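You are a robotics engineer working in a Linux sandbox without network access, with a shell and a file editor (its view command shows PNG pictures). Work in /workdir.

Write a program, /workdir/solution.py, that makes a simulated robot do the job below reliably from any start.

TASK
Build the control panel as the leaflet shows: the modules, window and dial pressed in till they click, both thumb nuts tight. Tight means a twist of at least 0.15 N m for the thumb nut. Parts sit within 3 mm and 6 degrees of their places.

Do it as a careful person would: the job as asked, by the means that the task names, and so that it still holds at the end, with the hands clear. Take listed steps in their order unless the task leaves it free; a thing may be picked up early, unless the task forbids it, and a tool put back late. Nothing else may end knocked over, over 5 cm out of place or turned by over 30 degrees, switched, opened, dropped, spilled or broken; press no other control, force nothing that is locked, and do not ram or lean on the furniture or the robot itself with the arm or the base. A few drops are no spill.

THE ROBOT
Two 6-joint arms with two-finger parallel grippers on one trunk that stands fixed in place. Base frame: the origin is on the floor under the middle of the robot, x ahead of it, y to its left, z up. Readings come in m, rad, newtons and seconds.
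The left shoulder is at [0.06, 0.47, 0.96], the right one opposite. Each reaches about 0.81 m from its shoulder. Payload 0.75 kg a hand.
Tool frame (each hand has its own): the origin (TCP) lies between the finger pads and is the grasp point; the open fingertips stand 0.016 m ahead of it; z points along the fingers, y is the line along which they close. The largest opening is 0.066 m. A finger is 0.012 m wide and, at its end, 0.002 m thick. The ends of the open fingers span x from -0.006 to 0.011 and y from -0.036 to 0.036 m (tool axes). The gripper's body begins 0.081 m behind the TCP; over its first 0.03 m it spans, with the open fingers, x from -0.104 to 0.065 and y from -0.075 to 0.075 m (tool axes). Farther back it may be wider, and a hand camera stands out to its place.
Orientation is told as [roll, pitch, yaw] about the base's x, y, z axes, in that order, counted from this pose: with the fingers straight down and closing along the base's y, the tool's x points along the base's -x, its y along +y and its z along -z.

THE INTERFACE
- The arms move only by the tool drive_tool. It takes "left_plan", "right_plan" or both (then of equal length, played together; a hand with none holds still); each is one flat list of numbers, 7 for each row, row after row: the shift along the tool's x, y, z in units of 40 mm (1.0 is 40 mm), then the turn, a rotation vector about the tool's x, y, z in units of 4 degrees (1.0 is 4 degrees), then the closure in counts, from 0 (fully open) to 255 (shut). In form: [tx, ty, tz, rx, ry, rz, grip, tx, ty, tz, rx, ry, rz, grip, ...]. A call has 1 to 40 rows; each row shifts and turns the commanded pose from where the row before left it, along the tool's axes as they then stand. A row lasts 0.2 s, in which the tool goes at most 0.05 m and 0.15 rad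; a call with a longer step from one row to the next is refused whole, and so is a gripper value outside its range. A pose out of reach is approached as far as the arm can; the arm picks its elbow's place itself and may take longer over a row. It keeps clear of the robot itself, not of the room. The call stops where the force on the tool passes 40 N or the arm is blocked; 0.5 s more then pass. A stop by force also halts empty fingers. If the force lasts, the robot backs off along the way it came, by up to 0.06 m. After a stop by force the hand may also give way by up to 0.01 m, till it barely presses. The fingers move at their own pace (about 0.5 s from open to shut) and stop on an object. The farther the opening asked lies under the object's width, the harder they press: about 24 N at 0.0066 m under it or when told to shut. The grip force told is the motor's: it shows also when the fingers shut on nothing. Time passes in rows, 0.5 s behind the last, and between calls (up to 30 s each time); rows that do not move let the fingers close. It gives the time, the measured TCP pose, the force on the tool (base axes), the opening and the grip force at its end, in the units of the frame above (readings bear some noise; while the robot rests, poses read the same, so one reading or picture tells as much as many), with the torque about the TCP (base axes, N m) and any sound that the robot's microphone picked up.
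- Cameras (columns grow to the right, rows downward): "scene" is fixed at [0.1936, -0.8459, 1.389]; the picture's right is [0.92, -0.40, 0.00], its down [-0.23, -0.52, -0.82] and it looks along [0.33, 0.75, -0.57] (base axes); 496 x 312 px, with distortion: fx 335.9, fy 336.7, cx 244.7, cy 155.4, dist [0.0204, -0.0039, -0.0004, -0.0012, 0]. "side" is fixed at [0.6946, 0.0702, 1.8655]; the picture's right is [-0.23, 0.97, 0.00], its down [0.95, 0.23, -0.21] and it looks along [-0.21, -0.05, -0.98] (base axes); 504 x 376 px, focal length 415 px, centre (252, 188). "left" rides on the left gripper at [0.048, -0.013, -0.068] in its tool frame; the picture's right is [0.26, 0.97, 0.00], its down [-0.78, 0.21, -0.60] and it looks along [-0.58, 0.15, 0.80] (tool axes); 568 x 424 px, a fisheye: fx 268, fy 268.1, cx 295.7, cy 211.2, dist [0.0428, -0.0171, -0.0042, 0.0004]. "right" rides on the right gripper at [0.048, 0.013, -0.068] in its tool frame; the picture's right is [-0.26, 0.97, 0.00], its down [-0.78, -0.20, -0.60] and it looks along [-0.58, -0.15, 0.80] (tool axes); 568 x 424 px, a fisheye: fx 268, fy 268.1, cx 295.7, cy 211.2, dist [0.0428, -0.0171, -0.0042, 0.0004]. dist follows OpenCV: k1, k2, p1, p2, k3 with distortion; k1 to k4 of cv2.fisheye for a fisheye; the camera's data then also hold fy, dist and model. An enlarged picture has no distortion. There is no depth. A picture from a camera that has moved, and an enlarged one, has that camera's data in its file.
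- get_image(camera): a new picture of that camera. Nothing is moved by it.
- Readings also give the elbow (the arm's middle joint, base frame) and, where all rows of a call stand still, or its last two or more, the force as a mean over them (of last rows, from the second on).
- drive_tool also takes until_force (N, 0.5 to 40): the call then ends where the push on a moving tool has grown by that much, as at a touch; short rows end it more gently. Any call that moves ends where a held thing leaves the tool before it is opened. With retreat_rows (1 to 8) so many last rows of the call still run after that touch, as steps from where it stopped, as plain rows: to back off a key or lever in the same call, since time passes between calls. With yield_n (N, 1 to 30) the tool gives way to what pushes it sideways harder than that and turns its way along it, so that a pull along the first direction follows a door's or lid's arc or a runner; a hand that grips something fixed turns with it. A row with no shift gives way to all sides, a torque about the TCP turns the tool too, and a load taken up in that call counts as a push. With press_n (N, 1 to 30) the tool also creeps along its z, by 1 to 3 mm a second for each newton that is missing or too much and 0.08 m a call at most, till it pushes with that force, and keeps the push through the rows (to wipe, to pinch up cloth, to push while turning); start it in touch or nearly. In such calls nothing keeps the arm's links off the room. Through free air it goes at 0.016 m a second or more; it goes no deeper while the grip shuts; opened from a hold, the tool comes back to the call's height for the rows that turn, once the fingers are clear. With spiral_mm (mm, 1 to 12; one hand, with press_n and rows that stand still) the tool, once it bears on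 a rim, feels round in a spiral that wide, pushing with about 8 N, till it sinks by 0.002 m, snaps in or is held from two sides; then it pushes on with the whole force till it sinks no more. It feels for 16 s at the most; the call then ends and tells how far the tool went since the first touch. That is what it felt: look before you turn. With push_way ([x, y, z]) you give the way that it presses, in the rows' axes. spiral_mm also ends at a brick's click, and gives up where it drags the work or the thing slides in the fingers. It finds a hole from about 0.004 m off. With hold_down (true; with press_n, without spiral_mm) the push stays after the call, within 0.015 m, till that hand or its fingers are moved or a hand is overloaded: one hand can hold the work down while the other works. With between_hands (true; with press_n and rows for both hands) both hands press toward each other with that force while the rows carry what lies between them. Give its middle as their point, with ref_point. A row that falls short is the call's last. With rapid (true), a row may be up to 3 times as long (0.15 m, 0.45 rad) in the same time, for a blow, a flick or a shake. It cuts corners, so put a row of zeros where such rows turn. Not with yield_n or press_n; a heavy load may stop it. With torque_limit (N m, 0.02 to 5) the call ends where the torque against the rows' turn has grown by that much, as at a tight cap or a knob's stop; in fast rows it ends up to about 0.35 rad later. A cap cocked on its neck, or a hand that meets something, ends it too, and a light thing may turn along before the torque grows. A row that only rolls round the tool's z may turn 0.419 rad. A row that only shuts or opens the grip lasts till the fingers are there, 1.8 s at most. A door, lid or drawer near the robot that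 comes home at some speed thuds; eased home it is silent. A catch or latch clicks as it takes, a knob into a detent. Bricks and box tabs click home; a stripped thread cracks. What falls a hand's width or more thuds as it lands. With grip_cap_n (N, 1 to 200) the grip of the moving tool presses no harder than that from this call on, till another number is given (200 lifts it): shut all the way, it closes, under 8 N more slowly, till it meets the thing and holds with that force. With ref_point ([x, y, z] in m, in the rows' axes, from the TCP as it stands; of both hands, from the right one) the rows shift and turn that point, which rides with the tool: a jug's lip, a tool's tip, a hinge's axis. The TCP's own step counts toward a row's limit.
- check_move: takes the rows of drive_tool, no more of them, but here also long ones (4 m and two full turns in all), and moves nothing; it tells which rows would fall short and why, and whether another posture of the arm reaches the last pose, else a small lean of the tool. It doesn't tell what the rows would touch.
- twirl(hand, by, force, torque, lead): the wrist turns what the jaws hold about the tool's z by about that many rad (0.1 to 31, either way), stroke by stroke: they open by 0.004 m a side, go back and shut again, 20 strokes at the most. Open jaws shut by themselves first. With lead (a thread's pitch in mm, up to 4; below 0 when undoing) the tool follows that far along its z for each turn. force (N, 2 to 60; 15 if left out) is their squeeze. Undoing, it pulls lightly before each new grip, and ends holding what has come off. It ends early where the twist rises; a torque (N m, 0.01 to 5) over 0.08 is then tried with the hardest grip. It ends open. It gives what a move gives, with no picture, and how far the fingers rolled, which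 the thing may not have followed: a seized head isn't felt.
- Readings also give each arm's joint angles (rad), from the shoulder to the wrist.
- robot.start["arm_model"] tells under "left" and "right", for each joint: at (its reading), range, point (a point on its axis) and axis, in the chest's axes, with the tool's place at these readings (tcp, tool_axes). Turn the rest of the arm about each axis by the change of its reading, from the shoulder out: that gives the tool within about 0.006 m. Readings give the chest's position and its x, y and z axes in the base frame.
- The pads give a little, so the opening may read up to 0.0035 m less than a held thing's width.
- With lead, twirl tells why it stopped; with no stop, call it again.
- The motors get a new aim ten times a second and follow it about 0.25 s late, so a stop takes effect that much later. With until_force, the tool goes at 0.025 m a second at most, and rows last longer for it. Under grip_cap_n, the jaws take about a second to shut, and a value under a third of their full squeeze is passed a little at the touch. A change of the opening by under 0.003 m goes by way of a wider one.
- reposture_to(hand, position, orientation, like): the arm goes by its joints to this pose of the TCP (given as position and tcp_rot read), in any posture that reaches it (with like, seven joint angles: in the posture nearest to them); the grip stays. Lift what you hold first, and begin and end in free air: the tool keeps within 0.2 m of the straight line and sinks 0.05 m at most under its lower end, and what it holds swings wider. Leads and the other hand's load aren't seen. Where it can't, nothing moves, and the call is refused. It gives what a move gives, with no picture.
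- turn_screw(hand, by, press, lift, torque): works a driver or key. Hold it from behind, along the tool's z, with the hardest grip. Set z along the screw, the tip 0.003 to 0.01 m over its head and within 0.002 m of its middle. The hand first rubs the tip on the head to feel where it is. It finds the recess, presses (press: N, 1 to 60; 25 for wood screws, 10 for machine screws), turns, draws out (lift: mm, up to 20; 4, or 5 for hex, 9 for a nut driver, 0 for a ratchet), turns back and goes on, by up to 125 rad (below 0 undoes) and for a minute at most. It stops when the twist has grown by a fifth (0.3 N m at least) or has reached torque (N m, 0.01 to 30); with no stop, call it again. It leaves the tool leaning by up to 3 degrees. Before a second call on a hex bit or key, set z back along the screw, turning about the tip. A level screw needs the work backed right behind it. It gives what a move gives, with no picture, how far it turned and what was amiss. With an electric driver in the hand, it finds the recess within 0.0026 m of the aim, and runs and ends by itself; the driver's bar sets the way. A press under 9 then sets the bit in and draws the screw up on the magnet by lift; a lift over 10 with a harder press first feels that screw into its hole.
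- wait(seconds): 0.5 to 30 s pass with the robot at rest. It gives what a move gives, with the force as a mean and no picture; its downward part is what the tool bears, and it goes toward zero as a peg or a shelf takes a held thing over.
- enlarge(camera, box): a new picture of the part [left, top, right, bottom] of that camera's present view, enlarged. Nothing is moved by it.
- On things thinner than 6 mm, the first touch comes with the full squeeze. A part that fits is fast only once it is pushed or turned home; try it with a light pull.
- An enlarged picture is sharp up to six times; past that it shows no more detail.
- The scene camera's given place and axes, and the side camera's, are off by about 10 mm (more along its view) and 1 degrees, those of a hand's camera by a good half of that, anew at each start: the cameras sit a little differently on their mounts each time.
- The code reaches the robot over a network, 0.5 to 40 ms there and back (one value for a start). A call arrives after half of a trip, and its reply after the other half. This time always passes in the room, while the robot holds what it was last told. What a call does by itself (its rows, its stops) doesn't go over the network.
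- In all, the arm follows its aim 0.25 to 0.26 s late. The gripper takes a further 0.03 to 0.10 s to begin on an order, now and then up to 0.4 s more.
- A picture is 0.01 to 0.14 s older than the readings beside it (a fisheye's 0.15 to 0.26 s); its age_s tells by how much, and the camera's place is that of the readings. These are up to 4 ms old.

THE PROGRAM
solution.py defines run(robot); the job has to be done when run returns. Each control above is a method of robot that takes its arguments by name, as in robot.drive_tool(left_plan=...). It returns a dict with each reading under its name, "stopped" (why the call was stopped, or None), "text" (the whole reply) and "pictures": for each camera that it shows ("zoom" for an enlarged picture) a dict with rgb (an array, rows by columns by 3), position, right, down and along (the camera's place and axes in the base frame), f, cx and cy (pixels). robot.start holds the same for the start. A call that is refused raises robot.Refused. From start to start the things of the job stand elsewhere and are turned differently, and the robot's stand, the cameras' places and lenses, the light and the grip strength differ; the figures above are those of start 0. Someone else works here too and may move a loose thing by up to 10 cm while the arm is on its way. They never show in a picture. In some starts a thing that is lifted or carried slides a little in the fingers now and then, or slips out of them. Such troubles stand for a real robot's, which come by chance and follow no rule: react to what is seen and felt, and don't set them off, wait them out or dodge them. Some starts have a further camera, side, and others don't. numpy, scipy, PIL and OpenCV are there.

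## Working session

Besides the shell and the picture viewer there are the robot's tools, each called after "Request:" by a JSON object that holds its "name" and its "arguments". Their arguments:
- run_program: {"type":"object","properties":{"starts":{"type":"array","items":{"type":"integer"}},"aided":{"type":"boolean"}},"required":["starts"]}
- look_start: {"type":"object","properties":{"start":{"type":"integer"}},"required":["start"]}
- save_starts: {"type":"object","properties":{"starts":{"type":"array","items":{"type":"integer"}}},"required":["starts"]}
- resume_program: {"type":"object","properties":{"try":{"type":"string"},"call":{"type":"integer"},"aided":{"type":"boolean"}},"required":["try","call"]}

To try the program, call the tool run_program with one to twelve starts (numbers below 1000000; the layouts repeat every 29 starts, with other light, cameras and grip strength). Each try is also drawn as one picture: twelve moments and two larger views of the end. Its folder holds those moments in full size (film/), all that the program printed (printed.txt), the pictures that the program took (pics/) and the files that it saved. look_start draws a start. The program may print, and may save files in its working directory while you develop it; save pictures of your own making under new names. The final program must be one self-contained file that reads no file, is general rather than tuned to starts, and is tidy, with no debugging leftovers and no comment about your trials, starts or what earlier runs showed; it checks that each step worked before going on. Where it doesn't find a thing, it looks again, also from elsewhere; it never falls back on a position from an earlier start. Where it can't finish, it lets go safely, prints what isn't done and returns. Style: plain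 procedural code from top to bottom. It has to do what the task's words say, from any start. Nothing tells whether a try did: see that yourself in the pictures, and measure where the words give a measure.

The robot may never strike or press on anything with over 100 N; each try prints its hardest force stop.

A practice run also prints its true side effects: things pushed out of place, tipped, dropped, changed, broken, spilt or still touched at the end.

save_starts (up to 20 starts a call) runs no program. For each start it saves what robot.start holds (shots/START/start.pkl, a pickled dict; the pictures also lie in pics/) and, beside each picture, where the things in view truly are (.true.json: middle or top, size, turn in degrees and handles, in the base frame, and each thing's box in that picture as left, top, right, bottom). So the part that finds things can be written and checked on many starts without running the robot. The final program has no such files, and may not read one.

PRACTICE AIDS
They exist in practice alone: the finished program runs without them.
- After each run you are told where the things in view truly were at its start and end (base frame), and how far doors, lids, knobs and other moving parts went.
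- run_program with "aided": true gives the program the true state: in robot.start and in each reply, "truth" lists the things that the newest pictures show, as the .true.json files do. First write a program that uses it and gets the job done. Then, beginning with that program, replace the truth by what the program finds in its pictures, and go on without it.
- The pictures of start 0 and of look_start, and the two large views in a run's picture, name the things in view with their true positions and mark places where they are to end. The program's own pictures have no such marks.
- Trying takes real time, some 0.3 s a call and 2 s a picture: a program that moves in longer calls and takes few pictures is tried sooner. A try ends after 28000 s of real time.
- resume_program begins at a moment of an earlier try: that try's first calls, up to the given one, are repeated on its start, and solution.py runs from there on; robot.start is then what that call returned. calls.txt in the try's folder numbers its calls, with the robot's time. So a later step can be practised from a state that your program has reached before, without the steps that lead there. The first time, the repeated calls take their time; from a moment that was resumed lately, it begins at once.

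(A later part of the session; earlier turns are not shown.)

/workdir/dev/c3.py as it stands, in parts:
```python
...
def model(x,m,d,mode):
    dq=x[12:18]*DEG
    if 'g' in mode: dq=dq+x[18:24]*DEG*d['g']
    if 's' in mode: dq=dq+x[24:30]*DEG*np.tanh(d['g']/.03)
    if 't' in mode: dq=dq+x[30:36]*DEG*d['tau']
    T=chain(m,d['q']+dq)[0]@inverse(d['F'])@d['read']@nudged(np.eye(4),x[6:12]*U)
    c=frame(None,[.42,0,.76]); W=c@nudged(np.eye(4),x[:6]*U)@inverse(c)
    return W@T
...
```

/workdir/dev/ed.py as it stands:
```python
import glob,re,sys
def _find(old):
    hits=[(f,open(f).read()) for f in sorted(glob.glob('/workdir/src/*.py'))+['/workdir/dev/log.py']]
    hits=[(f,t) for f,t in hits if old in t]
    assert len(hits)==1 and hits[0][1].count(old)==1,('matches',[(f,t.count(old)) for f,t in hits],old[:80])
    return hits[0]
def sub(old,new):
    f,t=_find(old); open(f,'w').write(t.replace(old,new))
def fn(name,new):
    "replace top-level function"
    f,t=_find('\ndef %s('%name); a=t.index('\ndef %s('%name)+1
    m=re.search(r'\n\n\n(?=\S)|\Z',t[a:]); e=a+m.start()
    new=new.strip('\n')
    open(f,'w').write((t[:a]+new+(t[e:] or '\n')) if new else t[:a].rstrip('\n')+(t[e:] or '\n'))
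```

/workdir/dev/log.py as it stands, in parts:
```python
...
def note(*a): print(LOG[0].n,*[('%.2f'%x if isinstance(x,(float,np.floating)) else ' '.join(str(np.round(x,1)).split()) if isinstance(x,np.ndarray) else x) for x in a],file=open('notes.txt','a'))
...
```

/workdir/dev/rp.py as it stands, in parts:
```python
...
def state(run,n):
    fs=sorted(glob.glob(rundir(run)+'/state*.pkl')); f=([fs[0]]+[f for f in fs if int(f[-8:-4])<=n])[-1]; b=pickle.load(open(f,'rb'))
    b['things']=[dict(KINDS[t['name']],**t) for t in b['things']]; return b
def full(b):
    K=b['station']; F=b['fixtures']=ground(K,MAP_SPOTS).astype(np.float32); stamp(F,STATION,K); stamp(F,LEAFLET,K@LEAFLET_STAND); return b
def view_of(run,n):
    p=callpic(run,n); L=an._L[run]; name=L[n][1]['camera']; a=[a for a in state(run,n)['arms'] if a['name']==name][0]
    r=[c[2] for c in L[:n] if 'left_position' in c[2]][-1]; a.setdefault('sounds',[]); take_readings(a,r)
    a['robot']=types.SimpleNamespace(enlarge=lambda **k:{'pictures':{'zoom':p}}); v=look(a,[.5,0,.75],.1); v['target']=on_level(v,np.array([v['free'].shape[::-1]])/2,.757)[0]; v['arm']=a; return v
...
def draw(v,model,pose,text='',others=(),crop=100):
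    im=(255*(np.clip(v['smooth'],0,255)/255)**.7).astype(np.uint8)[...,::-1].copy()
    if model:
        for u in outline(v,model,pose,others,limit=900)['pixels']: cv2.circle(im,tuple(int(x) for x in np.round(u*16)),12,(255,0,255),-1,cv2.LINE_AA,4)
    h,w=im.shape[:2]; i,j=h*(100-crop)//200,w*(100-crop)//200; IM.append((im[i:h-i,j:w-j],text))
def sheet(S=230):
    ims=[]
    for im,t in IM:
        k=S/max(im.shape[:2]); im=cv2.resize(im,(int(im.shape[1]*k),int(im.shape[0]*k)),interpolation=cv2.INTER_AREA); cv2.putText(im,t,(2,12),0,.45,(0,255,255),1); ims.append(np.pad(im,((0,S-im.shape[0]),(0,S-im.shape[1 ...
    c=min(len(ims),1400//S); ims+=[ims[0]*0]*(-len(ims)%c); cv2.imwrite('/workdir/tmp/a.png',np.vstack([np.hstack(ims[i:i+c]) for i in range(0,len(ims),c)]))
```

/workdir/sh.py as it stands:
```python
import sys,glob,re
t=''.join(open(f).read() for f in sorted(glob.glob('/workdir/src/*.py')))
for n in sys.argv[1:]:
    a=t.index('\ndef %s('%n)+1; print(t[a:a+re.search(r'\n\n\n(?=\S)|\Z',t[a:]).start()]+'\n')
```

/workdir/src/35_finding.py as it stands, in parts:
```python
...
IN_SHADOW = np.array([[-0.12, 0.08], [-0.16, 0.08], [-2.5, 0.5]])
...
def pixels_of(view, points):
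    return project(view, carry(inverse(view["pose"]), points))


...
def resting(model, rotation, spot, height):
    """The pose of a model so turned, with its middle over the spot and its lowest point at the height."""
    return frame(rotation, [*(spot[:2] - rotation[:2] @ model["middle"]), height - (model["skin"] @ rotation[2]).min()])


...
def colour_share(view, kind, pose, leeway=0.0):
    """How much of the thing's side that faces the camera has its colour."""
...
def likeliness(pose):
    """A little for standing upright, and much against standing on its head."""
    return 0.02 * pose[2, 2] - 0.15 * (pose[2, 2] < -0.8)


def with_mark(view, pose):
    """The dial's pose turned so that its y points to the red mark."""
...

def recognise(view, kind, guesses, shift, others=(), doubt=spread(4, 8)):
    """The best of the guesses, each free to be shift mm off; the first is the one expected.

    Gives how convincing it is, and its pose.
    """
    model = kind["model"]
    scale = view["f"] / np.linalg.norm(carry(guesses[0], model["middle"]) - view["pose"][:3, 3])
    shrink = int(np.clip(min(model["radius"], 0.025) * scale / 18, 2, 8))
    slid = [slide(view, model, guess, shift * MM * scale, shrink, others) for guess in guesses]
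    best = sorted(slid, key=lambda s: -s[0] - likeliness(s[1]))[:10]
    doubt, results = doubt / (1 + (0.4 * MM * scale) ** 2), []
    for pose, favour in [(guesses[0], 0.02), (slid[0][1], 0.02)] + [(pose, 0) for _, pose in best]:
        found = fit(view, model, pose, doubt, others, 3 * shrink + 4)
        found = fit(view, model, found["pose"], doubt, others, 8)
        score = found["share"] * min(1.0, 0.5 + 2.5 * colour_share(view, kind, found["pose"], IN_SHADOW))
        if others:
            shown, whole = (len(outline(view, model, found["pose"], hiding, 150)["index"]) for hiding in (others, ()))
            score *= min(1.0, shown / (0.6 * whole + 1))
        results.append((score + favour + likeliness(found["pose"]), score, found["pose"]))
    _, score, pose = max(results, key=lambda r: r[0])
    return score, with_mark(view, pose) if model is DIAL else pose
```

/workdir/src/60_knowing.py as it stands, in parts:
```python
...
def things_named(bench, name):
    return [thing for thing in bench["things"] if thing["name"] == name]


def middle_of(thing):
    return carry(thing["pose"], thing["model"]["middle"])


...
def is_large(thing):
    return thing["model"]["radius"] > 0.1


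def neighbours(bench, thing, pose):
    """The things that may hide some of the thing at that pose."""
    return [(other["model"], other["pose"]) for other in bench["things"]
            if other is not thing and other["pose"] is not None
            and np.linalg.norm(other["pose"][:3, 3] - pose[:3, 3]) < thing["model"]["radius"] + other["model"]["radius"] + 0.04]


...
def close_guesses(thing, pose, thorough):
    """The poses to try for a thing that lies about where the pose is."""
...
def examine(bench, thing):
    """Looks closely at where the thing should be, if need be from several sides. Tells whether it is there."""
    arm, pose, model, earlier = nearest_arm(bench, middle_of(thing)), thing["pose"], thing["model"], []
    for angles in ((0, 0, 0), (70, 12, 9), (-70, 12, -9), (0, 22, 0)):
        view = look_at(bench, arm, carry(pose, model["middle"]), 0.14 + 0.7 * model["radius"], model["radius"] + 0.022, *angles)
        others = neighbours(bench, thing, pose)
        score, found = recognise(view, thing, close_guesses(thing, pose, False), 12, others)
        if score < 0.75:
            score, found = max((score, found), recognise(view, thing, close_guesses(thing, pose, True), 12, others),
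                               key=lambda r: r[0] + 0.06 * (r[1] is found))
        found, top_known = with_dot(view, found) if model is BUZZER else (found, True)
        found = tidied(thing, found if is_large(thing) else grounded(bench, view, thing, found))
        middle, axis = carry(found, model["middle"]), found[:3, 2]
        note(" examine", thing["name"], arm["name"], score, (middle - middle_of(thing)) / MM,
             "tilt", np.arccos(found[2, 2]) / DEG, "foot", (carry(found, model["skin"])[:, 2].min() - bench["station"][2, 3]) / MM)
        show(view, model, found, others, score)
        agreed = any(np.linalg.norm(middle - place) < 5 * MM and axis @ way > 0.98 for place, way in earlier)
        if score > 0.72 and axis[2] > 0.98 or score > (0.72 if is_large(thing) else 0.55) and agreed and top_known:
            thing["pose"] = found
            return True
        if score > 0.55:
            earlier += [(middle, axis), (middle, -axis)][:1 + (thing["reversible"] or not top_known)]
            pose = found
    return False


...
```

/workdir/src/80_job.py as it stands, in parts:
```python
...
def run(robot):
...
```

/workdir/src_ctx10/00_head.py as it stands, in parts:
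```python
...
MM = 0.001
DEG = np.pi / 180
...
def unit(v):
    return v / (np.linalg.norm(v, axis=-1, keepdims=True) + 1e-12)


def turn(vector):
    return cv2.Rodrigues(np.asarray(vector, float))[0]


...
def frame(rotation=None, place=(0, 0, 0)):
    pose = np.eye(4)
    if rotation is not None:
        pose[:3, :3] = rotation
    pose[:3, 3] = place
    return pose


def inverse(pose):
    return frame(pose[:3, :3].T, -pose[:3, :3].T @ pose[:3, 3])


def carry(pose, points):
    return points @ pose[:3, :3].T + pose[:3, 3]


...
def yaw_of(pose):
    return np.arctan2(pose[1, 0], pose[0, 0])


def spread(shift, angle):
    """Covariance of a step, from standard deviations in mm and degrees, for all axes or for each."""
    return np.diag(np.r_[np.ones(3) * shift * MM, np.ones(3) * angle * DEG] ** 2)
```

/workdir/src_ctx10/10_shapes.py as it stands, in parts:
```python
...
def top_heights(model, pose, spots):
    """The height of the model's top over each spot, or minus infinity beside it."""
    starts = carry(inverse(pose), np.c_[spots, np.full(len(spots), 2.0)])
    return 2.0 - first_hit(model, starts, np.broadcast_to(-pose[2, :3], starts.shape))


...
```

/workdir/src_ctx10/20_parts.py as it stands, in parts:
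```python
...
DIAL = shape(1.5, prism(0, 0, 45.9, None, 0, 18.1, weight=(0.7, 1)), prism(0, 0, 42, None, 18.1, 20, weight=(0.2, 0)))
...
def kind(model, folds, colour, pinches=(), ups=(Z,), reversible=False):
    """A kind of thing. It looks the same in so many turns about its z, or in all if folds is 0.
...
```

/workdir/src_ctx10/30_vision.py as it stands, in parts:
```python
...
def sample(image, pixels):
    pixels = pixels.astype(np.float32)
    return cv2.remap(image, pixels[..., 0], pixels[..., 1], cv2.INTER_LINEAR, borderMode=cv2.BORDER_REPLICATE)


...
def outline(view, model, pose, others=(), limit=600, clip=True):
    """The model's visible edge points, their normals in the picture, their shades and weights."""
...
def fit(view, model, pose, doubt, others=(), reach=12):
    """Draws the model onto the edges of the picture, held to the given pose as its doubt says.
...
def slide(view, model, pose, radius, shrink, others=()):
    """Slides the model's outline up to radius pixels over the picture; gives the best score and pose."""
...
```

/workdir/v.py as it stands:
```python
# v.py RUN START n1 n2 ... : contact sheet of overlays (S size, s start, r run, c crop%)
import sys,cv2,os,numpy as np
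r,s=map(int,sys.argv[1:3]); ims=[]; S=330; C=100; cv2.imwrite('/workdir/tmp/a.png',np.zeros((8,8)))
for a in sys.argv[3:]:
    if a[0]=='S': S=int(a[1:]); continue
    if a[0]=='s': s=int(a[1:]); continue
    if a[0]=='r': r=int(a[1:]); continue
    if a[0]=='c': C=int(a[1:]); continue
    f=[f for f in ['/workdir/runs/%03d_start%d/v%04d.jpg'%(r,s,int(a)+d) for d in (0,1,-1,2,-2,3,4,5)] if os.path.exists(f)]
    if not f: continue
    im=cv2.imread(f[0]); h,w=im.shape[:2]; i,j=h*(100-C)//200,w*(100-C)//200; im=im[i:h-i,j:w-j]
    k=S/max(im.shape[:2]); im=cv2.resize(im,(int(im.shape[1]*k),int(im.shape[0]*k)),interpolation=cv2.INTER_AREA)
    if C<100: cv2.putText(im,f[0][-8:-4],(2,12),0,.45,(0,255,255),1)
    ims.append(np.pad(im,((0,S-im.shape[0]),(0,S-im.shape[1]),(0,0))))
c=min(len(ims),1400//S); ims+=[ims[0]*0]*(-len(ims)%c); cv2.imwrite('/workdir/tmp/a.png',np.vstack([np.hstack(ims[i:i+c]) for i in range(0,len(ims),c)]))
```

```bash
cd /workdir; python3 sh.py edge_candidates direction_map colour_share; cat > tmp/d1.py <<'E'
import sys; sys.path.insert(0,'dev')
from rp import *
for run,ns in(((34,75),(591,594,597,600)),((34,91),(648,651,654,657))):
    b=full(state(run,ns[0])); th=things_named(b,'dial')[0]; P=th['pose']; oth=neighbours(b,th,P); V=[view_of(run,n) for n in ns]
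    R=[]
    for az in np.arange(0,360,15)*DEG:
        for tl in (22,32):
            w=np.array([np.cos(az),np.sin(az),0]); g=resting(DIAL,turn(np.cross(Z,w)*tl*DEG),middle_of(th)+10*MM*w,P[2,3]-MM)
            R.append((sum(slide(v,DIAL,g,25,4,oth)[0] for v in V),az/DEG,tl,g))
    R.sort(key=lambda r:-r[0]); print([np.round(r[:3],1).tolist() for r in R[:3]])
    for v,n in zip(V,ns):
        s,p=recognise(v,th,[r[3] for r in R[:4]],8,oth); print(n,'%.2f'%s,'tilt %.0f'%(np.arccos(p[2,2])/DEG),(carry(p,DIAL['middle'])-middle_of(th))/MM,'col %.2f'%colour_share(v,th,p,IN_SHADOW),'slide %.2f'%slide(v,DIAL,p,4,6,oth)[0],'best wrong %.2f'%max(slide(v,DIAL,g,60,6,oth)[0] for g in close_guesses(th,P,True))); draw(v,DIAL,p,'%d %.2f'%(n,s),oth)
sheet(170)
E
python3 tmp/d1.py 2>&1 | grep -v WARN
```

```text
def edge_candidates(view, line, reach):
    """The edges in the picture along each normal: their offsets in pixels and strengths from 0 to 1."""
    steps = np.arange(-reach - 2, reach + 3)
    normals = line["normals"]
    spots = line["pixels"][:, None] + steps[:, None] * normals[:, None]
    aside = 1.6 * normals[:, None, ::-1] * [1, -1]
    profile = sum(sample(view["smooth"], spots + k * aside) for k in (-1, 0, 1)) / 3
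    slope = (profile[:, 2:] - profile[:, :-2]) / 2
    size = np.sqrt((slope ** 2).mean(2))
    size[slope.sum(2) * line["shade"][:, None] > 0] *= 0.1
    before, here, after = size[:, :-2], size[:, 1:-1], size[:, 2:]
    floor = view["noise"] + 0.012 * profile[:, 2:-2].mean(2)
    peak = (here > before) & (here >= after) & (here > floor)
    offsets = steps[2:-2] + np.clip(0.5 * (after - before) / (2 * here - before - after + 1e-6), -0.5, 0.5)
    strength = np.where(peak, (here - floor) / (here + 1.5 * floor), 0)
    best = np.argsort(-strength, axis=1)[:, :6]
    return np.take_along_axis(offsets, best, 1), np.take_along_axis(strength, best, 1)

def direction_map(view, shrink):
    if shrink not in view["maps"]:
        image = cv2.resize(view["smooth"], None, fx=1 / shrink, fy=1 / shrink, interpolation=cv2.INTER_AREA)
        free = cv2.resize(view["free"].astype(np.float32), image.shape[1::-1], interpolation=cv2.INTER_AREA)
        view["maps"][shrink] = directions(image, view["noise"]) * free[..., None]
    return view["maps"][shrink]

def colour_share(view, kind, pose, leeway=0.0):
    """How much of the thing's side that faces the camera has its colour."""
    model = kind["model"]
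    eye = carry(inverse(pose), view["pose"][:3, 3])
    ways = unit(model["middle"] + 0.7 * (model["skin"] - model["middle"]) - eye)
    lengths = first_hit(model, np.broadcast_to(eye, ways.shape), ways)
    pixels = pixels_of(view, carry(pose, eye + ways[np.isfinite(lengths)]))
    pixels = pixels[in_sight(view, pixels)]
    return has_colour(view, sample(view["smooth"], pixels[None]), kind["colour"] + leeway).mean() if len(pixels) else 0.0

[[1.5, 45.0, 32.0], [1.2, 45.0, 22.0], [1.1, 30.0, 22.0]]
591 0.72 tilt 36 [5.3 5.1 7.5] col 0.92 slide 0.38 best wrong 0.44
594 0.71 tilt 36 [6.  4.5 7.7] col 0.98 slide 0.51 best wrong 0.50
597 0.57 tilt 36 [4.5 5.7 7. ] col 0.99 slide 0.36 best wrong 0.41
600 0.67 tilt 36 [4.6 4.7 7.4] col 1.00 slide 0.36 best wrong 0.41
[[1.4, 330.0, 32.0], [1.0, 330.0, 22.0], [1.0, 315.0, 32.0]]
648 0.63 tilt 40 [ 6.6 -4.7  7.2] col 1.00 slide 0.37 best wrong 0.40
651 0.70 tilt 40 [ 6.4 -5.5  7.1] col 1.00 slide 0.39 best wrong 0.41
654 0.67 tilt 41 [ 6.8 -4.7  7.4] col 0.99 slide 0.52 best wrong 0.46
657 0.66 tilt 40 [ 6.  -4.6  7.9] col 1.00 slide 0.49 best wrong 0.45
```

```bash
cd /workdir; awk '/STEP 18/,/GIVE/' runs/034_start68/notes.txt | grep -v "approach\|mark" | awk '$1<665' | cut -c1-130 | sed 's/\. / /g'
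```

```text
530 STEP 18 window 0 call 530 t=677 cpu=77
534  examine window right 0.89 [1.5 0.1 1.9] tilt 1.79 foot 1.07
534  plan right 12.40 lean 16.71 width 32.00 stretch 581.70
537  hover 0.77 [ 0.5 0.6 -1.2 2.1 -0.5 0.4]
541  gap 31.00 32.00
543  hold 0.75 [-2.5 -0.1 -0.2 0.8 1.8 0.2]
543  seat cost 1000.00 detour 11.84
546  hold 0.75 [ 2.9 0 -1 0.1 -0.6 -0.2]
548  set down [ 2.1 0.7 0.9 -0.1 -0.6 0 ]
551 STEP 18 window 1 call 551 t=705 cpu=79
554  examine window right 0.91 [ 1.8 2.3 -1.1] tilt 1.02 foot -0.84
554  plan right 8.67 lean 39.40 width 32.00 stretch 364.74
557  hover 0.86 [-1.3 -1.7 0.9 1.2 0.9 0.1]
561  gap 31.10 32.00
563  hold 0.79 [ 0.3 0.1 -0.1 -0.8 4.8 -0.2]
563  seat cost 1000.00 detour 13.27
566  hold 0.78 [ 0.1 0.2 -0.1 -0.7 0.1 0 ]
568  set down [ 1.3 0.1 1.7 0 -0.1 0.1]
571 STEP 18 window 2 call 571 t=733 cpu=80
574  examine window right 0.88 [-1.8 -1.4 -0.4] tilt 7.68 foot -2.74
574  plan right 8.14 lean 35.57 width 32.00 stretch 548.23
577  hover 0.91 [ 2.1 1.6 -1.4 4.3 4.8 -0.2]
579  gap 30.80 32.00
581  hold 0.78 [-0.3 0.2 1.8 -1.3 0.8 0.1]
581  seat cost 11.88 detour 13.76
584  hold 0.80 [-0.3 -0.1 -0.2 -0.2 0.4 0.2]
585  panel 0.97 [ 1.1 1.7 0.3 0.2 0.1 -0.2]
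588   down 0 [2.1 1 1 ]
589   down 0 [1.2 0.6 0 ]
590   down 0 [ 1.2 0.5 -0.1]
591   down 0 [ 1.1 0.4 -0.3]
592   down 1 [ 1.1 -0 -0.2]
593   down 2 [ 0.7 -0.4 -0.3]
594   down 3 [ 0.7 -1 -1.8]
595   down 0 [ 0.6 -0.9 -1.7]
596   down 1 [ 0.5 -0.5 -1.9]
597   down 2 [ 0.9 -0.9 -2 ]
598   down 3 [ 0.7 -0.9 -2.7]
598  try window 0 0 lean 39 -2.71 ['due']
602 STEP 18 window 3 call 602 t=776 cpu=81
602  slide panel right 0.32 0.14 [ -13 -117.2 0 ] [ -3.5 -116.6 0 0 0 -3.9]
605  panel 0.94 [-0.5 -0.7 -0.5 0.1 -0.3 0.3]
608  gap 4.70 6.00
616  panel 0.90 [-3.7 -1.6 0.6 0 -0.4 1.5]
616  slid panel [ -13.2 -118.5 -0 ] [ 4 3.5 -0.1 0.1 0.4 -1.7]
619  examine window right 0.65 [-4.8 0.6 10 ] tilt 60.82 foot 27.02
622  examine window right 0.74 [ 4.8 -4.8 8.8] tilt 77.75 foot 28.14
625  examine window right 0.80 [-5.6 -7.3 14.5] tilt 54.38 foot 18.41
628  examine window right 0.65 [-5.7 -1.1 12.2] tilt 58.88 foot 24.85
628  plan left 21.93 lean 50.55 width 32.00 stretch 574.92
632  hover 0.35 [-1.1 5 2.9 7.8 -5 3.2]
632 TROUBLE the window isn't where it was
632 STEP 18 window 4 call 632 t=871 cpu=131
635  examine window left 0.41 [16.6 8.5 -5.7] tilt 128.78 foot 22.90
638  examine window left 0.44 [-0.4 -8.2 4.8] tilt 40.46 foot 26.72
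641  examine window left 0.50 [ 6.5 -1.2 13.1] tilt 74.79 foot 22.69
644  examine window left 0.58 [15.8 8.2 -4.8] tilt 127.06 foot 24.59
650  search window 1.48 [511.7 15.3 755 ]
653  examine window left 0.35 [-5.9 9.8 10.2] tilt 53.80 foot -4.00
656  examine window left 0.05 [2.1 5.1 2.9] tilt 4.10 foot 0.16
659  examine window left 0.59 [-8 9.8 12.1] tilt 86.33 foot -1.73
662  examine window left 0.78 [-13.2 15.7 13.9] tilt 61.20 foot -4.00
```

```bash
cd /workdir; python3 v.py 34 68 S280 584 585 619 622 625 2>&1 | grep -v WARN; cp tmp/a.png tmp/b.png; awk '/STEP 18/,/GIVE/' runs/034_start91/notes.txt | grep -v "approach\|mark\|  down\|search\| gap\|hover\|set down" | awk '$1<1140' | cut -c1-110 | sed 's/\. / /g'
```

```text
871 STEP 18 window 0 call 871 t=1197 cpu=183
875  examine window right 0.86 [-0.8 0.7 0.3] tilt 3.88 foot -2.62
875  plan right 8.23 lean 3.88 width 32.00 stretch 568.73
884  hold 0.74 [-0.4 0.2 -1.2 -0.1 0.8 -0 ]
884  seat cost 1000.00 detour 8.21
887  hold 0.75 [-0.7 -0.1 0.4 -0 0.7 0.2]
892 STEP 18 window 1 call 892 t=1222 cpu=184
895  examine window right 0.93 [ 0.1 -0.3 -0.3] tilt 3.86 foot -1.25
895  plan right 5.27 lean 26.31 width 32.00 stretch 543.94
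903  hold 0.83 [ 3.4 0.6 -1.4 -1.9 2.5 -0.7]
903  seat cost 1000.00 detour 9.42
906  hold 0.79 [-0.2 0 0.1 -0.8 0.8 -0.4]
911 STEP 18 window 2 call 911 t=1242 cpu=185
914  examine window right 0.93 [ 0.5 -0.9 -2.9] tilt 1.03 foot -0.99
914  plan right 5.70 lean 31.02 width 32.00 stretch 563.33
922  hold 0.75 [ 3.7 0.9 -1.5 -2.7 3.3 -0.3]
922  seat cost 1000.00 detour 9.36
925  hold 0.79 [-0.2 0.1 -0.3 -0.8 0.6 -0.4]
930 STEP 18 window 3 call 930 t=1262 cpu=186
933  examine window right 0.92 [-2 -0.8 -0.3] tilt 4.00 foot -1.10
933  plan right 5.26 lean 26.18 width 32.00 stretch 544.64
942  hold 0.80 [ 0.4 0.4 0.7 -0.8 0.5 0.6]
942  seat cost 5.23 detour 9.60
945  hold 0.80 [-0.3 -0.3 0.1 0.7 -0.2 0.5]
946  panel 0.91 [-0.7 1.6 0.1 -0.1 0.4 0.1]
959  try window 0 0 lean 29 -3.32 ['due']
963 STEP 18 window 4 call 963 t=1300 cpu=187
963  slide panel right 0.30 0.14 [ 29.2 -45.5 0 ] [ 16.8 -45.9 0 -0 -0 5.2]
966  panel 0.94 [ 0.5 -0.4 0 0 0.1 -0.2]
979  panel 0.94 [-1.6 -0.4 -0.7 0.1 0 0.9]
979  slid panel [ 17.5 -28.4 0 ] [ 8 -16.6 0.6 -0.2 0.3 1.3]
979  slide panel right 0.33 0.14 [ -7.5 -143.9 0 ] [ -2.3 -143.7 0 -0 -0 -2.2]
982  panel 0.91 [ 0.9 0.5 1 0.4 -0.4 -0.2]
997  panel 0.91 [-4.7 -1.5 -0.8 0.1 -0 1.8]
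997  slid panel [ -8.2 -142.8 -0 ] [ 4.4 -0.1 -0.1 0 0.1 -1.6]
1000  examine window right 0.38 [-1.9 -7.3 21.1] tilt 45.79 foot 26.80
1003  examine window right 0.31 [ 6.5 -6.4 24.1] tilt 70.99 foot 27.32
1006  examine window right 0.56 [-0.5 -0.1 23.1] tilt 46.70 foot 28.89
1009  examine window right 0.48 [-0.4 1.2 24.4] tilt 51.74 foot 27.36
1068  examine window right 0.79 [ 8.7 -0.8 19.9] tilt 52.30 foot 5.37
1071  examine window right 0.85 [15.4 -1.1 30.7] tilt 75.68 foot 12.26
1074  examine window right 0.90 [ 7.4 1.6 13.2] tilt 79.09 foot 3.98
1077  examine window right 0.88 [ 7.3 -4.4 17.3] tilt 42.41 foot 11.52
1078  panel 0.89 [ 0.2 0.4 -0.9 0.2 0.1 -0.1]
1078  seated? [15.6 -4 -9.6] [ 0.8 42.3 1.6]
1078  plan right 9.72 lean 21.49 width 32.00 stretch 582.90
1084 TROUBLE something is in the way
1085 STEP 18 window 5 call 1085 t=1538 cpu=269
1088  examine window right 0.84 [0.3 2.1 0.3] tilt 55.87 foot 9.44
1091  examine window right 0.72 [ 1.9 0.7 14.7] tilt 79.19 foot 23.09
1094  examine window right 0.82 [-4.9 5.2 22.9] tilt 68.98 foot 30.28
1097  examine window right 0.77 [-10.2 0.9 24.5] tilt 54.31 foot 35.33
1106  examine window right 0.71 [ 4.2 0.6 17.1] tilt 25.59 foot 7.63
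1109  examine window right 0.81 [12.1 -6.4 42.1] tilt 75.74 foot 5.87
1112  examine window right 0.76 [14.8 -1.5 19.6] tilt 102.88 foot 6.72
1115  examine window right 0.77 [18.6 -4.6 20.3] tilt 90.07 foot 6.16
1118  examine window right 0.98 [ 7.6 2.2 11.3] tilt 52.16 foot 0.16
1121  examine window right 0.68 [-5.1 -5.9 29.9] tilt 80.67 foot 0.07
1124  examine window right 0.71 [-9.8 -5.7 30.8] tilt 78.56 foot 19.22
1125  panel 0.84 [ 1.4 0.4 -1.1 0 0.2 0.4]
1125  seated? [19.7 4.1 2.3] [ 3.7 78.3 0.7]
1125  plan right 57.30 lean 57.07 width 32.00 stretch 558.73
1129 TROUBLE the right arm falls short
1129 STEP 18 window 6 call 1129 t=1668 cpu=332
1131    TEXT heard: snap
1132  examine window right 0.80 [-1.6 -0.8 -2.8] tilt 77.24 foot 9.86
1135  examine window right 0.86 [11.8 0.2 2.3] tilt 109.93 foot 19.35
1138  examine window right 0.75 [ 5 2.1 16.4] tilt 110.18 foot 34.20
```

View /workdir/tmp/a.png

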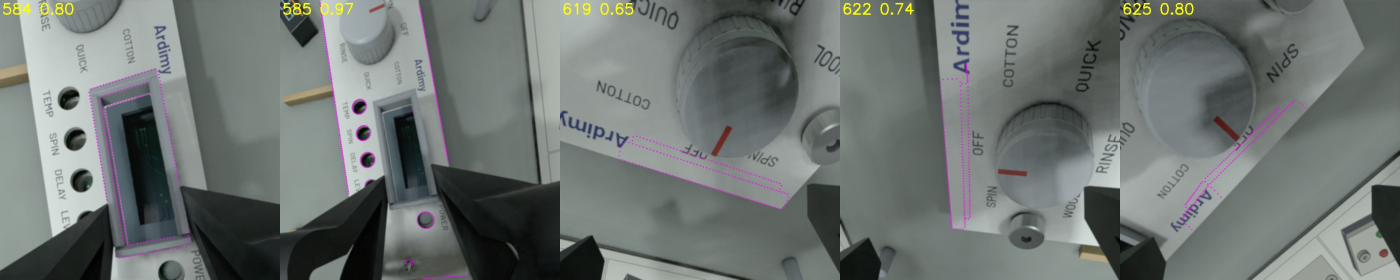

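```bash
cd /workdir; python3 sh.py top_heights shape; cd dev; python3 - <<'E'
from ed import *
sub('''        if others:
            shown, whole = (len(outline(view, model, found["pose"], hiding, 150)["index"]) for hiding in (others, ()))
            score *= min(1.0, shown / (0.6 * whole + 1))
''','''        score *= 1 - buried_share(model, found["pose"], others)
''')
sub('''def recognise(view''','''def buried_share(model, pose, others):
    """How much of the model's core would lie within the other things or under them."""
    core = carry(pose, model["middle"] + 0.6 * (model["skin"] - model["middle"]))
    tops = np.max([0 * core[:, 2], *(top_heights(*other, core[:, :2]) for other in others)], axis=0)
    return np.mean(tops > core[:, 2] + 3 * MM)


def most_promising(options, count):
    """The poses of the best (score, pose) pairs, and as many more of those that are tilted another way."""
    poses = [pose for _, pose in sorted(options, key=lambda option: -option[0] - likeliness(option[1]))]
    best = poses[:count]
    for pose in poses[count:]:
        if len(best) < 3 * count and max(pose[:3, 2] @ other[:3, 2] for other in best) < 0.97:
            best.append(pose)
    return best


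def recognise(view''')
sub('''    best = sorted(slid, key=lambda s: -s[0] - likeliness(s[1]))[:10]
''','')
sub('''[(pose, 0) for _, pose in best]''','''[(pose, 0) for pose in most_promising(slid, 10)]''')
E
cd ..; cat > tmp/d2.py <<'E'
import sys,time; sys.path.insert(0,'dev')
from rp import *
for run,name,ns in(((34,75),'dial',(562,565,591,594,597,600)),((34,91),'dial',(648,651,654,657)),((34,72),'dial',(794,797)),((34,68),'window',(619,622,625))):
  for n in ns:
    b=full(state(run,n)); th=things_named(b,name)[0]; P=th['pose']; oth=shown(run)[n][2]; v=view_of(run,n); t=time.time()
    s,p=recognise(v,th,close_guesses(th,P,True),12,oth); print(n,'%.2f'%s,'tilt %.0f'%(np.arccos(p[2,2])/DEG),(carry(p,th['model']['middle'])-middle_of(th))/MM,'%.1fs'%(time.time()-t))
E
python3 tmp/d2.py
```

```text
def top_heights(model, pose, spots):
    """The height of the model's top over each spot, or minus infinity beside it."""
    starts = carry(inverse(pose), np.c_[spots, np.full(len(spots), 2.0)])
    return 2.0 - first_hit(model, starts, np.broadcast_to(-pose[2, :3], starts.shape))

def shape(pitch, *prisms):
    """Samples the edges of the prisms every pitch mm.

    A row of edges holds: point, tangent, the normals of the two faces, bevel, shade, weight.
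    A cylinder's flanks are its axis with the radius as bevel and no faces.
    """
    pitch *= MM
    rows = []

    def add(points, tangent, first, second, bevel, shade, weight):
        columns = [np.broadcast_to(v, points.shape) for v in (points, tangent, first, second, [bevel, shade, weight])]
        if weight:
            rows.append(np.hstack(columns))

    for body in prisms:
        foot, top, (top_weight, side_weight) = body["foot"], body["top"], body["weight"]
        for section, sign in [(body["section"], 1)] + [(hole, -1) for hole in body["holes"]]:
            bevel = body["bevel"]
            points, normals = rim(section, pitch)
            normals = sign * normals
            points = points - bevel * normals
            add(points + (top - bevel) * Z, np.cross(Z, normals), normals, Z, bevel, body["shade"], top_weight)
            if top == foot:
                continue
            add(points + (foot + bevel) * Z, np.cross(Z, normals), normals, -Z, bevel, 0, side_weight)
            count = int((top - foot - 2 * bevel) / pitch + 0.3)
            if sign < 0 or count < 2:
                continue
            (x, y, a, b), is_round = section
            line = [x, y, foot + bevel] + ((np.arange(count) + 0.5) / count * (top - foot - 2 * bevel))[:, None] * Z
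            for i in (-1, 1):
                if is_round:
                    add(line, i * Z, 0, 0, a, 0, side_weight)
                else:
                    for j in (-1, 1):
                        add(line + [i * (a - bevel), j * (b - bevel), 0], Z, i * X, j * Y, bevel, 0, side_weight)
    solids = [body for body in prisms if body["top"] > body["foot"]]
    skin = np.vstack([rim(body["section"], 3 * pitch)[0] + height * Z
                      for body in solids for height in (body["foot"], body["top"])])
    low, high = skin.min(0), skin.max(0)
    corners = np.array([[x, y, z] for x in (low[0], high[0]) for y in (low[1], high[1]) for z in (low[2], high[2])])
    return {"edges": np.vstack(rows), "solids": solids, "skin": skin, "corners": corners, "size": high - low,
            "middle": high[2] / 2 * Z, "radius": np.linalg.norm(skin - high[2] / 2 * Z, axis=1).max()}

562 0.65 tilt 1 [-0.8  0.   1.5] 1.3s
565 0.75 tilt 0 [-0.1 -0.6  0.9] 1.3s
591 0.41 tilt 7 [2.2 2.4 5.9] 1.4s
594 0.49 tilt 25 [5.8 4.9 6.1] 1.4s
597 0.40 tilt 46 [-3.2  4.  11.4] 1.4s
600 0.39 tilt 39 [-0.7 -1.7 17.9] 1.4s
648 0.36 tilt 93 [ 4.9 -2.4 13.2] 1.5s
651 0.39 tilt 32 [-2.2 -3.  11. ] 1.5s
654 0.48 tilt 40 [ 7.5 -1.4 11.4] 1.4s
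657 0.44 tilt 43 [-0.6 -7.2 12.3] 1.3s
794 0.55 tilt 11 [-0.7 -0.1  7.2] 1.4s
797 0.79 tilt 18 [ 0.7 -2.   6.2] 1.5s
619 0.65 tilt 61 [-4.8  0.6 10. ] 12.5s
622 0.55 tilt 74 [ 0.8 -2.9 29.8] 11.6s
625 0.66 tilt 58 [-3.4 -0.4  8.9] 11.4s
```

```bash
cd /workdir; cat > tmp/d3.py <<'E'
import sys,time; sys.path.insert(0,'dev')
from rp import *
T={75:(45,36,[5.3,5.1,7.5]),91:(325,40,[6.5,-4.8,7.3])}
for run,name,ns in(((34,75),'dial',(591,594,597,600)),((34,91),'dial',(648,651,654,657))):
  for n in ns:
    b=full(state(run,n)); th=things_named(b,name)[0]; P=th['pose']; oth=shown(run)[n][2]; v=view_of(run,n); t=time.time()
    az,tl,off=T[run[1]]; ax=turn(np.cross(Z,[np.cos(az*DEG),np.sin(az*DEG),0])*tl*DEG)[:,2]; mid=middle_of(th)+np.array(off)*MM
    Gs=close_guesses(th,P,True); scale=v['f']/np.linalg.norm(middle_of(th)-v['pose'][:3,3]); sight=unit(mid-v['pose'][:3,3])
    out=[]
    for shrink in(6,4,3,2):
        S=sorted([slide(v,DIAL,g,12*MM*scale,shrink,oth) for g in Gs],key=lambda s:-s[0])
        e=lambda p:np.linalg.norm(np.cross(carry(p,DIAL['middle'])-mid,sight))/MM
        out.append(next((i for i,(s,p) in enumerate(S) if p[:3,2]@ax>.975 and e(p)<3),None))
    print(n,'scale %.1f'%(scale/1e3),int(np.clip(.025*scale/18,2,8)),'rank of truth',out,len(Gs),'noise %.1f'%v['noise'])
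E
python3 tmp/d3.py; python3 sh.py directions
```

```text
591 scale 5.2 7 rank of truth [108, 90, 94, 103] 218 noise 0.9
594 scale 5.1 7 rank of truth [28, 33, 37, 29] 218 noise 0.9
597 scale 5.2 7 rank of truth [41, 18, 28, 16] 218 noise 1.0
600 scale 5.1 7 rank of truth [105, 108, 115, 113] 218 noise 1.0
648 scale 5.2 7 rank of truth [100, 49, 36, 28] 218 noise 1.0
651 scale 5.2 7 rank of truth [61, 49, 60, 47] 218 noise 0.9
654 scale 5.2 7 rank of truth [27, 22, 23, 42] 218 noise 1.0
657 scale 5.1 7 rank of truth [68, 7, 0, 0] 218 noise 0.9
def directions(image, noise):
    """The direction of the edge at each pixel as a doubled angle, weighted by its clearness."""
    dx, dy = (cv2.Sobel(image, cv2.CV_32F, *order, scale=1 / 8) for order in ((1, 0), (0, 1)))
    xx, yy, xy, light = (v @ np.full(3, 1 / 3, np.float32) for v in (dx * dx, dy * dy, dx * dy, image))
    doubled = np.dstack([xx - yy, 2 * xy]) / (xx + yy + (noise + 0.03 * light) ** 2)[..., None]
    return cv2.GaussianBlur(doubled, (0, 0), 0.7)
```

```bash
cd /workdir/dev; python3 - <<'E'
from ed import *
import re
s=open('../src/35_finding.py').read()
s=re.sub(r'def most_promising.*?\n\n\n','',s,flags=re.S); open('../src/35_finding.py','w').write(s)
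fn('recognise','''def recognise(view, kind, guesses, shift, others=(), doubt=spread(4, 8), count=10):
    """The best of the guesses, each free to be shift mm off. The first, and so many promising ones, are fitted.

    Gives how convincing it is, and its pose.
    """
    model = kind["model"]
    scale = view["f"] / np.linalg.norm(carry(guesses[0], model["middle"]) - view["pose"][:3, 3])
    shrink = int(np.clip(min(model["radius"], 0.025) * scale / 18, 2, 8))
    slid = [slide(view, model, guess, shift * MM * scale, shrink, others) for guess in guesses]
    best = sorted(slid, key=lambda s: -s[0] - likeliness(kind, s[1]))[:count]
    doubt, results = doubt / (1 + (0.4 * MM * scale) ** 2), []
    for pose, favour in [(guesses[0], 0.02), (slid[0][1], 0.02)] + [(pose, 0) for _, pose in best]:
        found = fit(view, model, pose, doubt, others, 3 * shrink + 4)
        found = fit(view, model, found["pose"], doubt, others, 8)
        score = found["share"] * min(1.0, 0.5 + 2.5 * colour_share(view, kind, found["pose"], IN_SHADOW))
        score *= 1 - buried_share(model, found["pose"], others)
        results.append((score + favour + likeliness(kind, found["pose"]), score, found["pose"]))
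    _, score, pose = max(results, key=lambda r: r[0])
    return score + min(0, likeliness(kind, pose)), with_mark(view, pose) if model is DIAL else pose
''')
fn('likeliness','''def likeliness(kind, pose):
    """A little for standing upright, and much against standing on its head, or on its edge if it is flat."""
    return 0.02 * pose[2, 2] - 0.15 * (pose[2, 2] < (0.6 if len(kind["ups"]) == 1 and not kind["reversible"] else -0.8))
''')
sub('''    for angles in ((0, 0, 0), (70, 12, 9), (-70, 12, -9), (0, 22, 0)):''','''    for count, *angles in ((10, 0, 0, 0), (130, 70, 12, 9), (130, -70, 12, -9), (130, 0, 22, 0)):''')
sub('''            score, found = max((score, found), recognise(view, thing, close_guesses(thing, pose, True), 12, others),
                               key=lambda r: r[0] + 0.06 * (r[1] is found))''','''            other = recognise(view, thing, close_guesses(thing, pose, True), 15, others, count=count // (1 + 5 * is_large(thing)))
            score, found = other if other[0] > score + 0.06 else (score, found)''')
E
cd ..; grep -n "likeliness" src/*.py | cut -c1-120; sed -i 's/,12,oth); print/,15,oth,count=130); print/' tmp/d2.py; python3 tmp/d2.py
```

```text
src/35_finding.py:166:def likeliness(kind, pose):
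src/35_finding.py:197:    best = sorted(slid, key=lambda s: -s[0] - likeliness(kind, s[1]))[:count]
src/35_finding.py:204:        results.append((score + favour + likeliness(kind, found["pose"]), score, found["pose"]))
src/35_finding.py:206:    return score + min(0, likeliness(kind, pose)), with_mark(view, pose) if model is DIAL else pos
562 0.67 tilt 1 [-0.8 -0.   1.6] 3.4s
565 0.76 tilt 0 [-0.1 -0.6  0.9] 3.5s
591 0.73 tilt 36 [5.3 5.1 7.5] 3.2s
594 0.71 tilt 36 [6.  4.5 7.7] 3.2s
597 0.56 tilt 36 [4.5 5.7 7. ] 3.5s
600 0.68 tilt 36 [4.6 4.7 7.4] 3.3s
648 0.63 tilt 40 [ 6.2 -4.6  8. ] 3.2s
651 0.69 tilt 40 [ 6.3 -5.5  7.3] 3.2s
654 0.51 tilt 39 [ 7.7 -2.1 10.8] 3.4s
657 0.44 tilt 43 [-0.6 -7.2 12.3] 3.4s
794 0.56 tilt 11 [-0.7 -0.1  7.1] 3.5s
797 0.79 tilt 18 [ 0.7 -2.   6.2] 3.4s
619 0.62 tilt 45 [-7.1 -6.1 28.7] 13.1s
622 0.47 tilt 81 [ 4.3 -7.2  7.6] 13.5s
625 0.64 tilt 54 [-8.9  4.8 18. ] 13.0s
```

```bash
cd /workdir/dev; python3 - <<'E'
from ed import *
fn('with_mark','''def with_mark(view, pose):
    """The dial's pose turned so that its y runs along the red mark."""
    spots = np.mgrid[-20:20:0.3, -20:20:0.3, 20.2:21].reshape(3, -1).T
    spots = spots[np.linalg.norm(spots[:, :2], axis=1) < 19]
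    red, green, blue = np.log(sample(view["smooth"], pixels_of(view, carry(pose, spots[None] * MM)))[0] + 20).T
    redness = red - green - np.median(red - green)
    weights = np.clip(redness / redness.max(), 0.35, 0.55) - 0.35
    way = np.linalg.eigh(np.cov(spots[:, :2].T, aweights=weights, ddof=0))[1][:, 1]
    x, y = way * np.sign(weights @ spots[:, :2] @ way)
    note(" mark", redness.max(), np.arctan2(-x, y) / DEG)
    return pose @ frame(turn(Z * np.arctan2(-x, y)))
''')
E
cd ..; cat > tmp/d4.py <<'E'
import sys,time; sys.path.insert(0,'dev')
from rp import *
for s in (58,62,68,72,75,79,89,91,103,107,111,115):
  run=(34,s); o=[]
  for n,(k,p,ot,sc) in shown(run).items():
    if k==['dial'] and sc>.55:
        q=with_mark(view_of(run,n),p); o.append('%.1f'%(yaw_of(inverse(p)@q)/DEG))
  print(s,*o)
E
python3 tmp/d4.py; grep -h -A12 " try dial" runs/034_*/notes.txt | grep "seated?" | cut -c1-70
```

```text
58 1.6 0.4 0.5 -0.0 0.2 0.7 -0.1 1.2 0.1 -0.1 0.0
62 -0.4 -0.1 -0.3 0.3 -0.0 -0.4 -0.5 0.1 3.5 -3.5 6.8
68 -1.4 -0.7 -0.4 0.0 0.0 0.4 0.8 0.8 4.9 -2.1 -0.3
72 0.5 0.0 0.0 0.3 -0.5 -0.5 0.4 0.3 0.4 0.3 1.0 1.2 1.5 5.0 -0.8 0.4
75 0.0 -0.2 -0.3 -0.5 -0.4 -0.5 -0.1 -0.3 -0.5 -7.9 0.1 -0.5 -0.5
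79 0.5 0.8 0.0 0.6 0.4 1.7 -0.4 0.2 5.1 0.0 0.2
89 -0.2 -0.1 -0.2 -0.1 -1.5 -1.3 -0.3 0.4 4.3 0.1 0.1
91 -0.2 -0.4 -0.3 -0.9 -0.0 -0.2 -1.0 0.7 101.3 8.3
103 -0.0 -0.2 -1.4 -0.6 -0.9 -0.2 -0.2 -0.9 0.4 0.4 0.4 -0.6 0.5
107 -0.5 -0.6 -0.0 -0.6 -0.5 0.6 0.6 0.6 -0.7 -2.0 0.0
111 -0.3 0.0 -0.6 -1.1 -0.7 0.2 0.1 -0.0 -0.1 0.1 -0.1 -0.3
115 0.2 -0.8 -0.1 -0.5 -0.3 0.0 0.1 0.1 -0.4 -0.9 0.0
592  seated? [ 1. -0.3 1.1] [0.3 0.3 1.7]
618  seated? [-1.8 -0.2 1.7] [2.2 5.2 1.1]
604  seated? [0.5 0.4 1.2] [0.1 0.2 0.1]
594  seated? [ 0.8 -0.4 1. ] [0.1 0.1 0.8]
730  seated? [ 1.2 -0.1 0.9] [0.1 0.1 0.2]
590  seated? [-0.2 0.2 1.3] [2.6 5.1 2.1]
500  seated? [-0.8 -0.6 -0.2] [0. 7.5 1.3]
801  seated? [ 1.5 -1.3 6.6] [12.2 13.1 0.1]
830  seated? [-0.7 0.8 1.2] [0.1 0.2 0.4]
566  seated? [-0.3 -0.7 1.1] [7.5 0.9 8. ]
603  seated? [0.1 1.5 0.9] [0.4 0.7 0.5]
612  seated? [ 0. -0.7 1. ] [0.1 0. 0.9]
```

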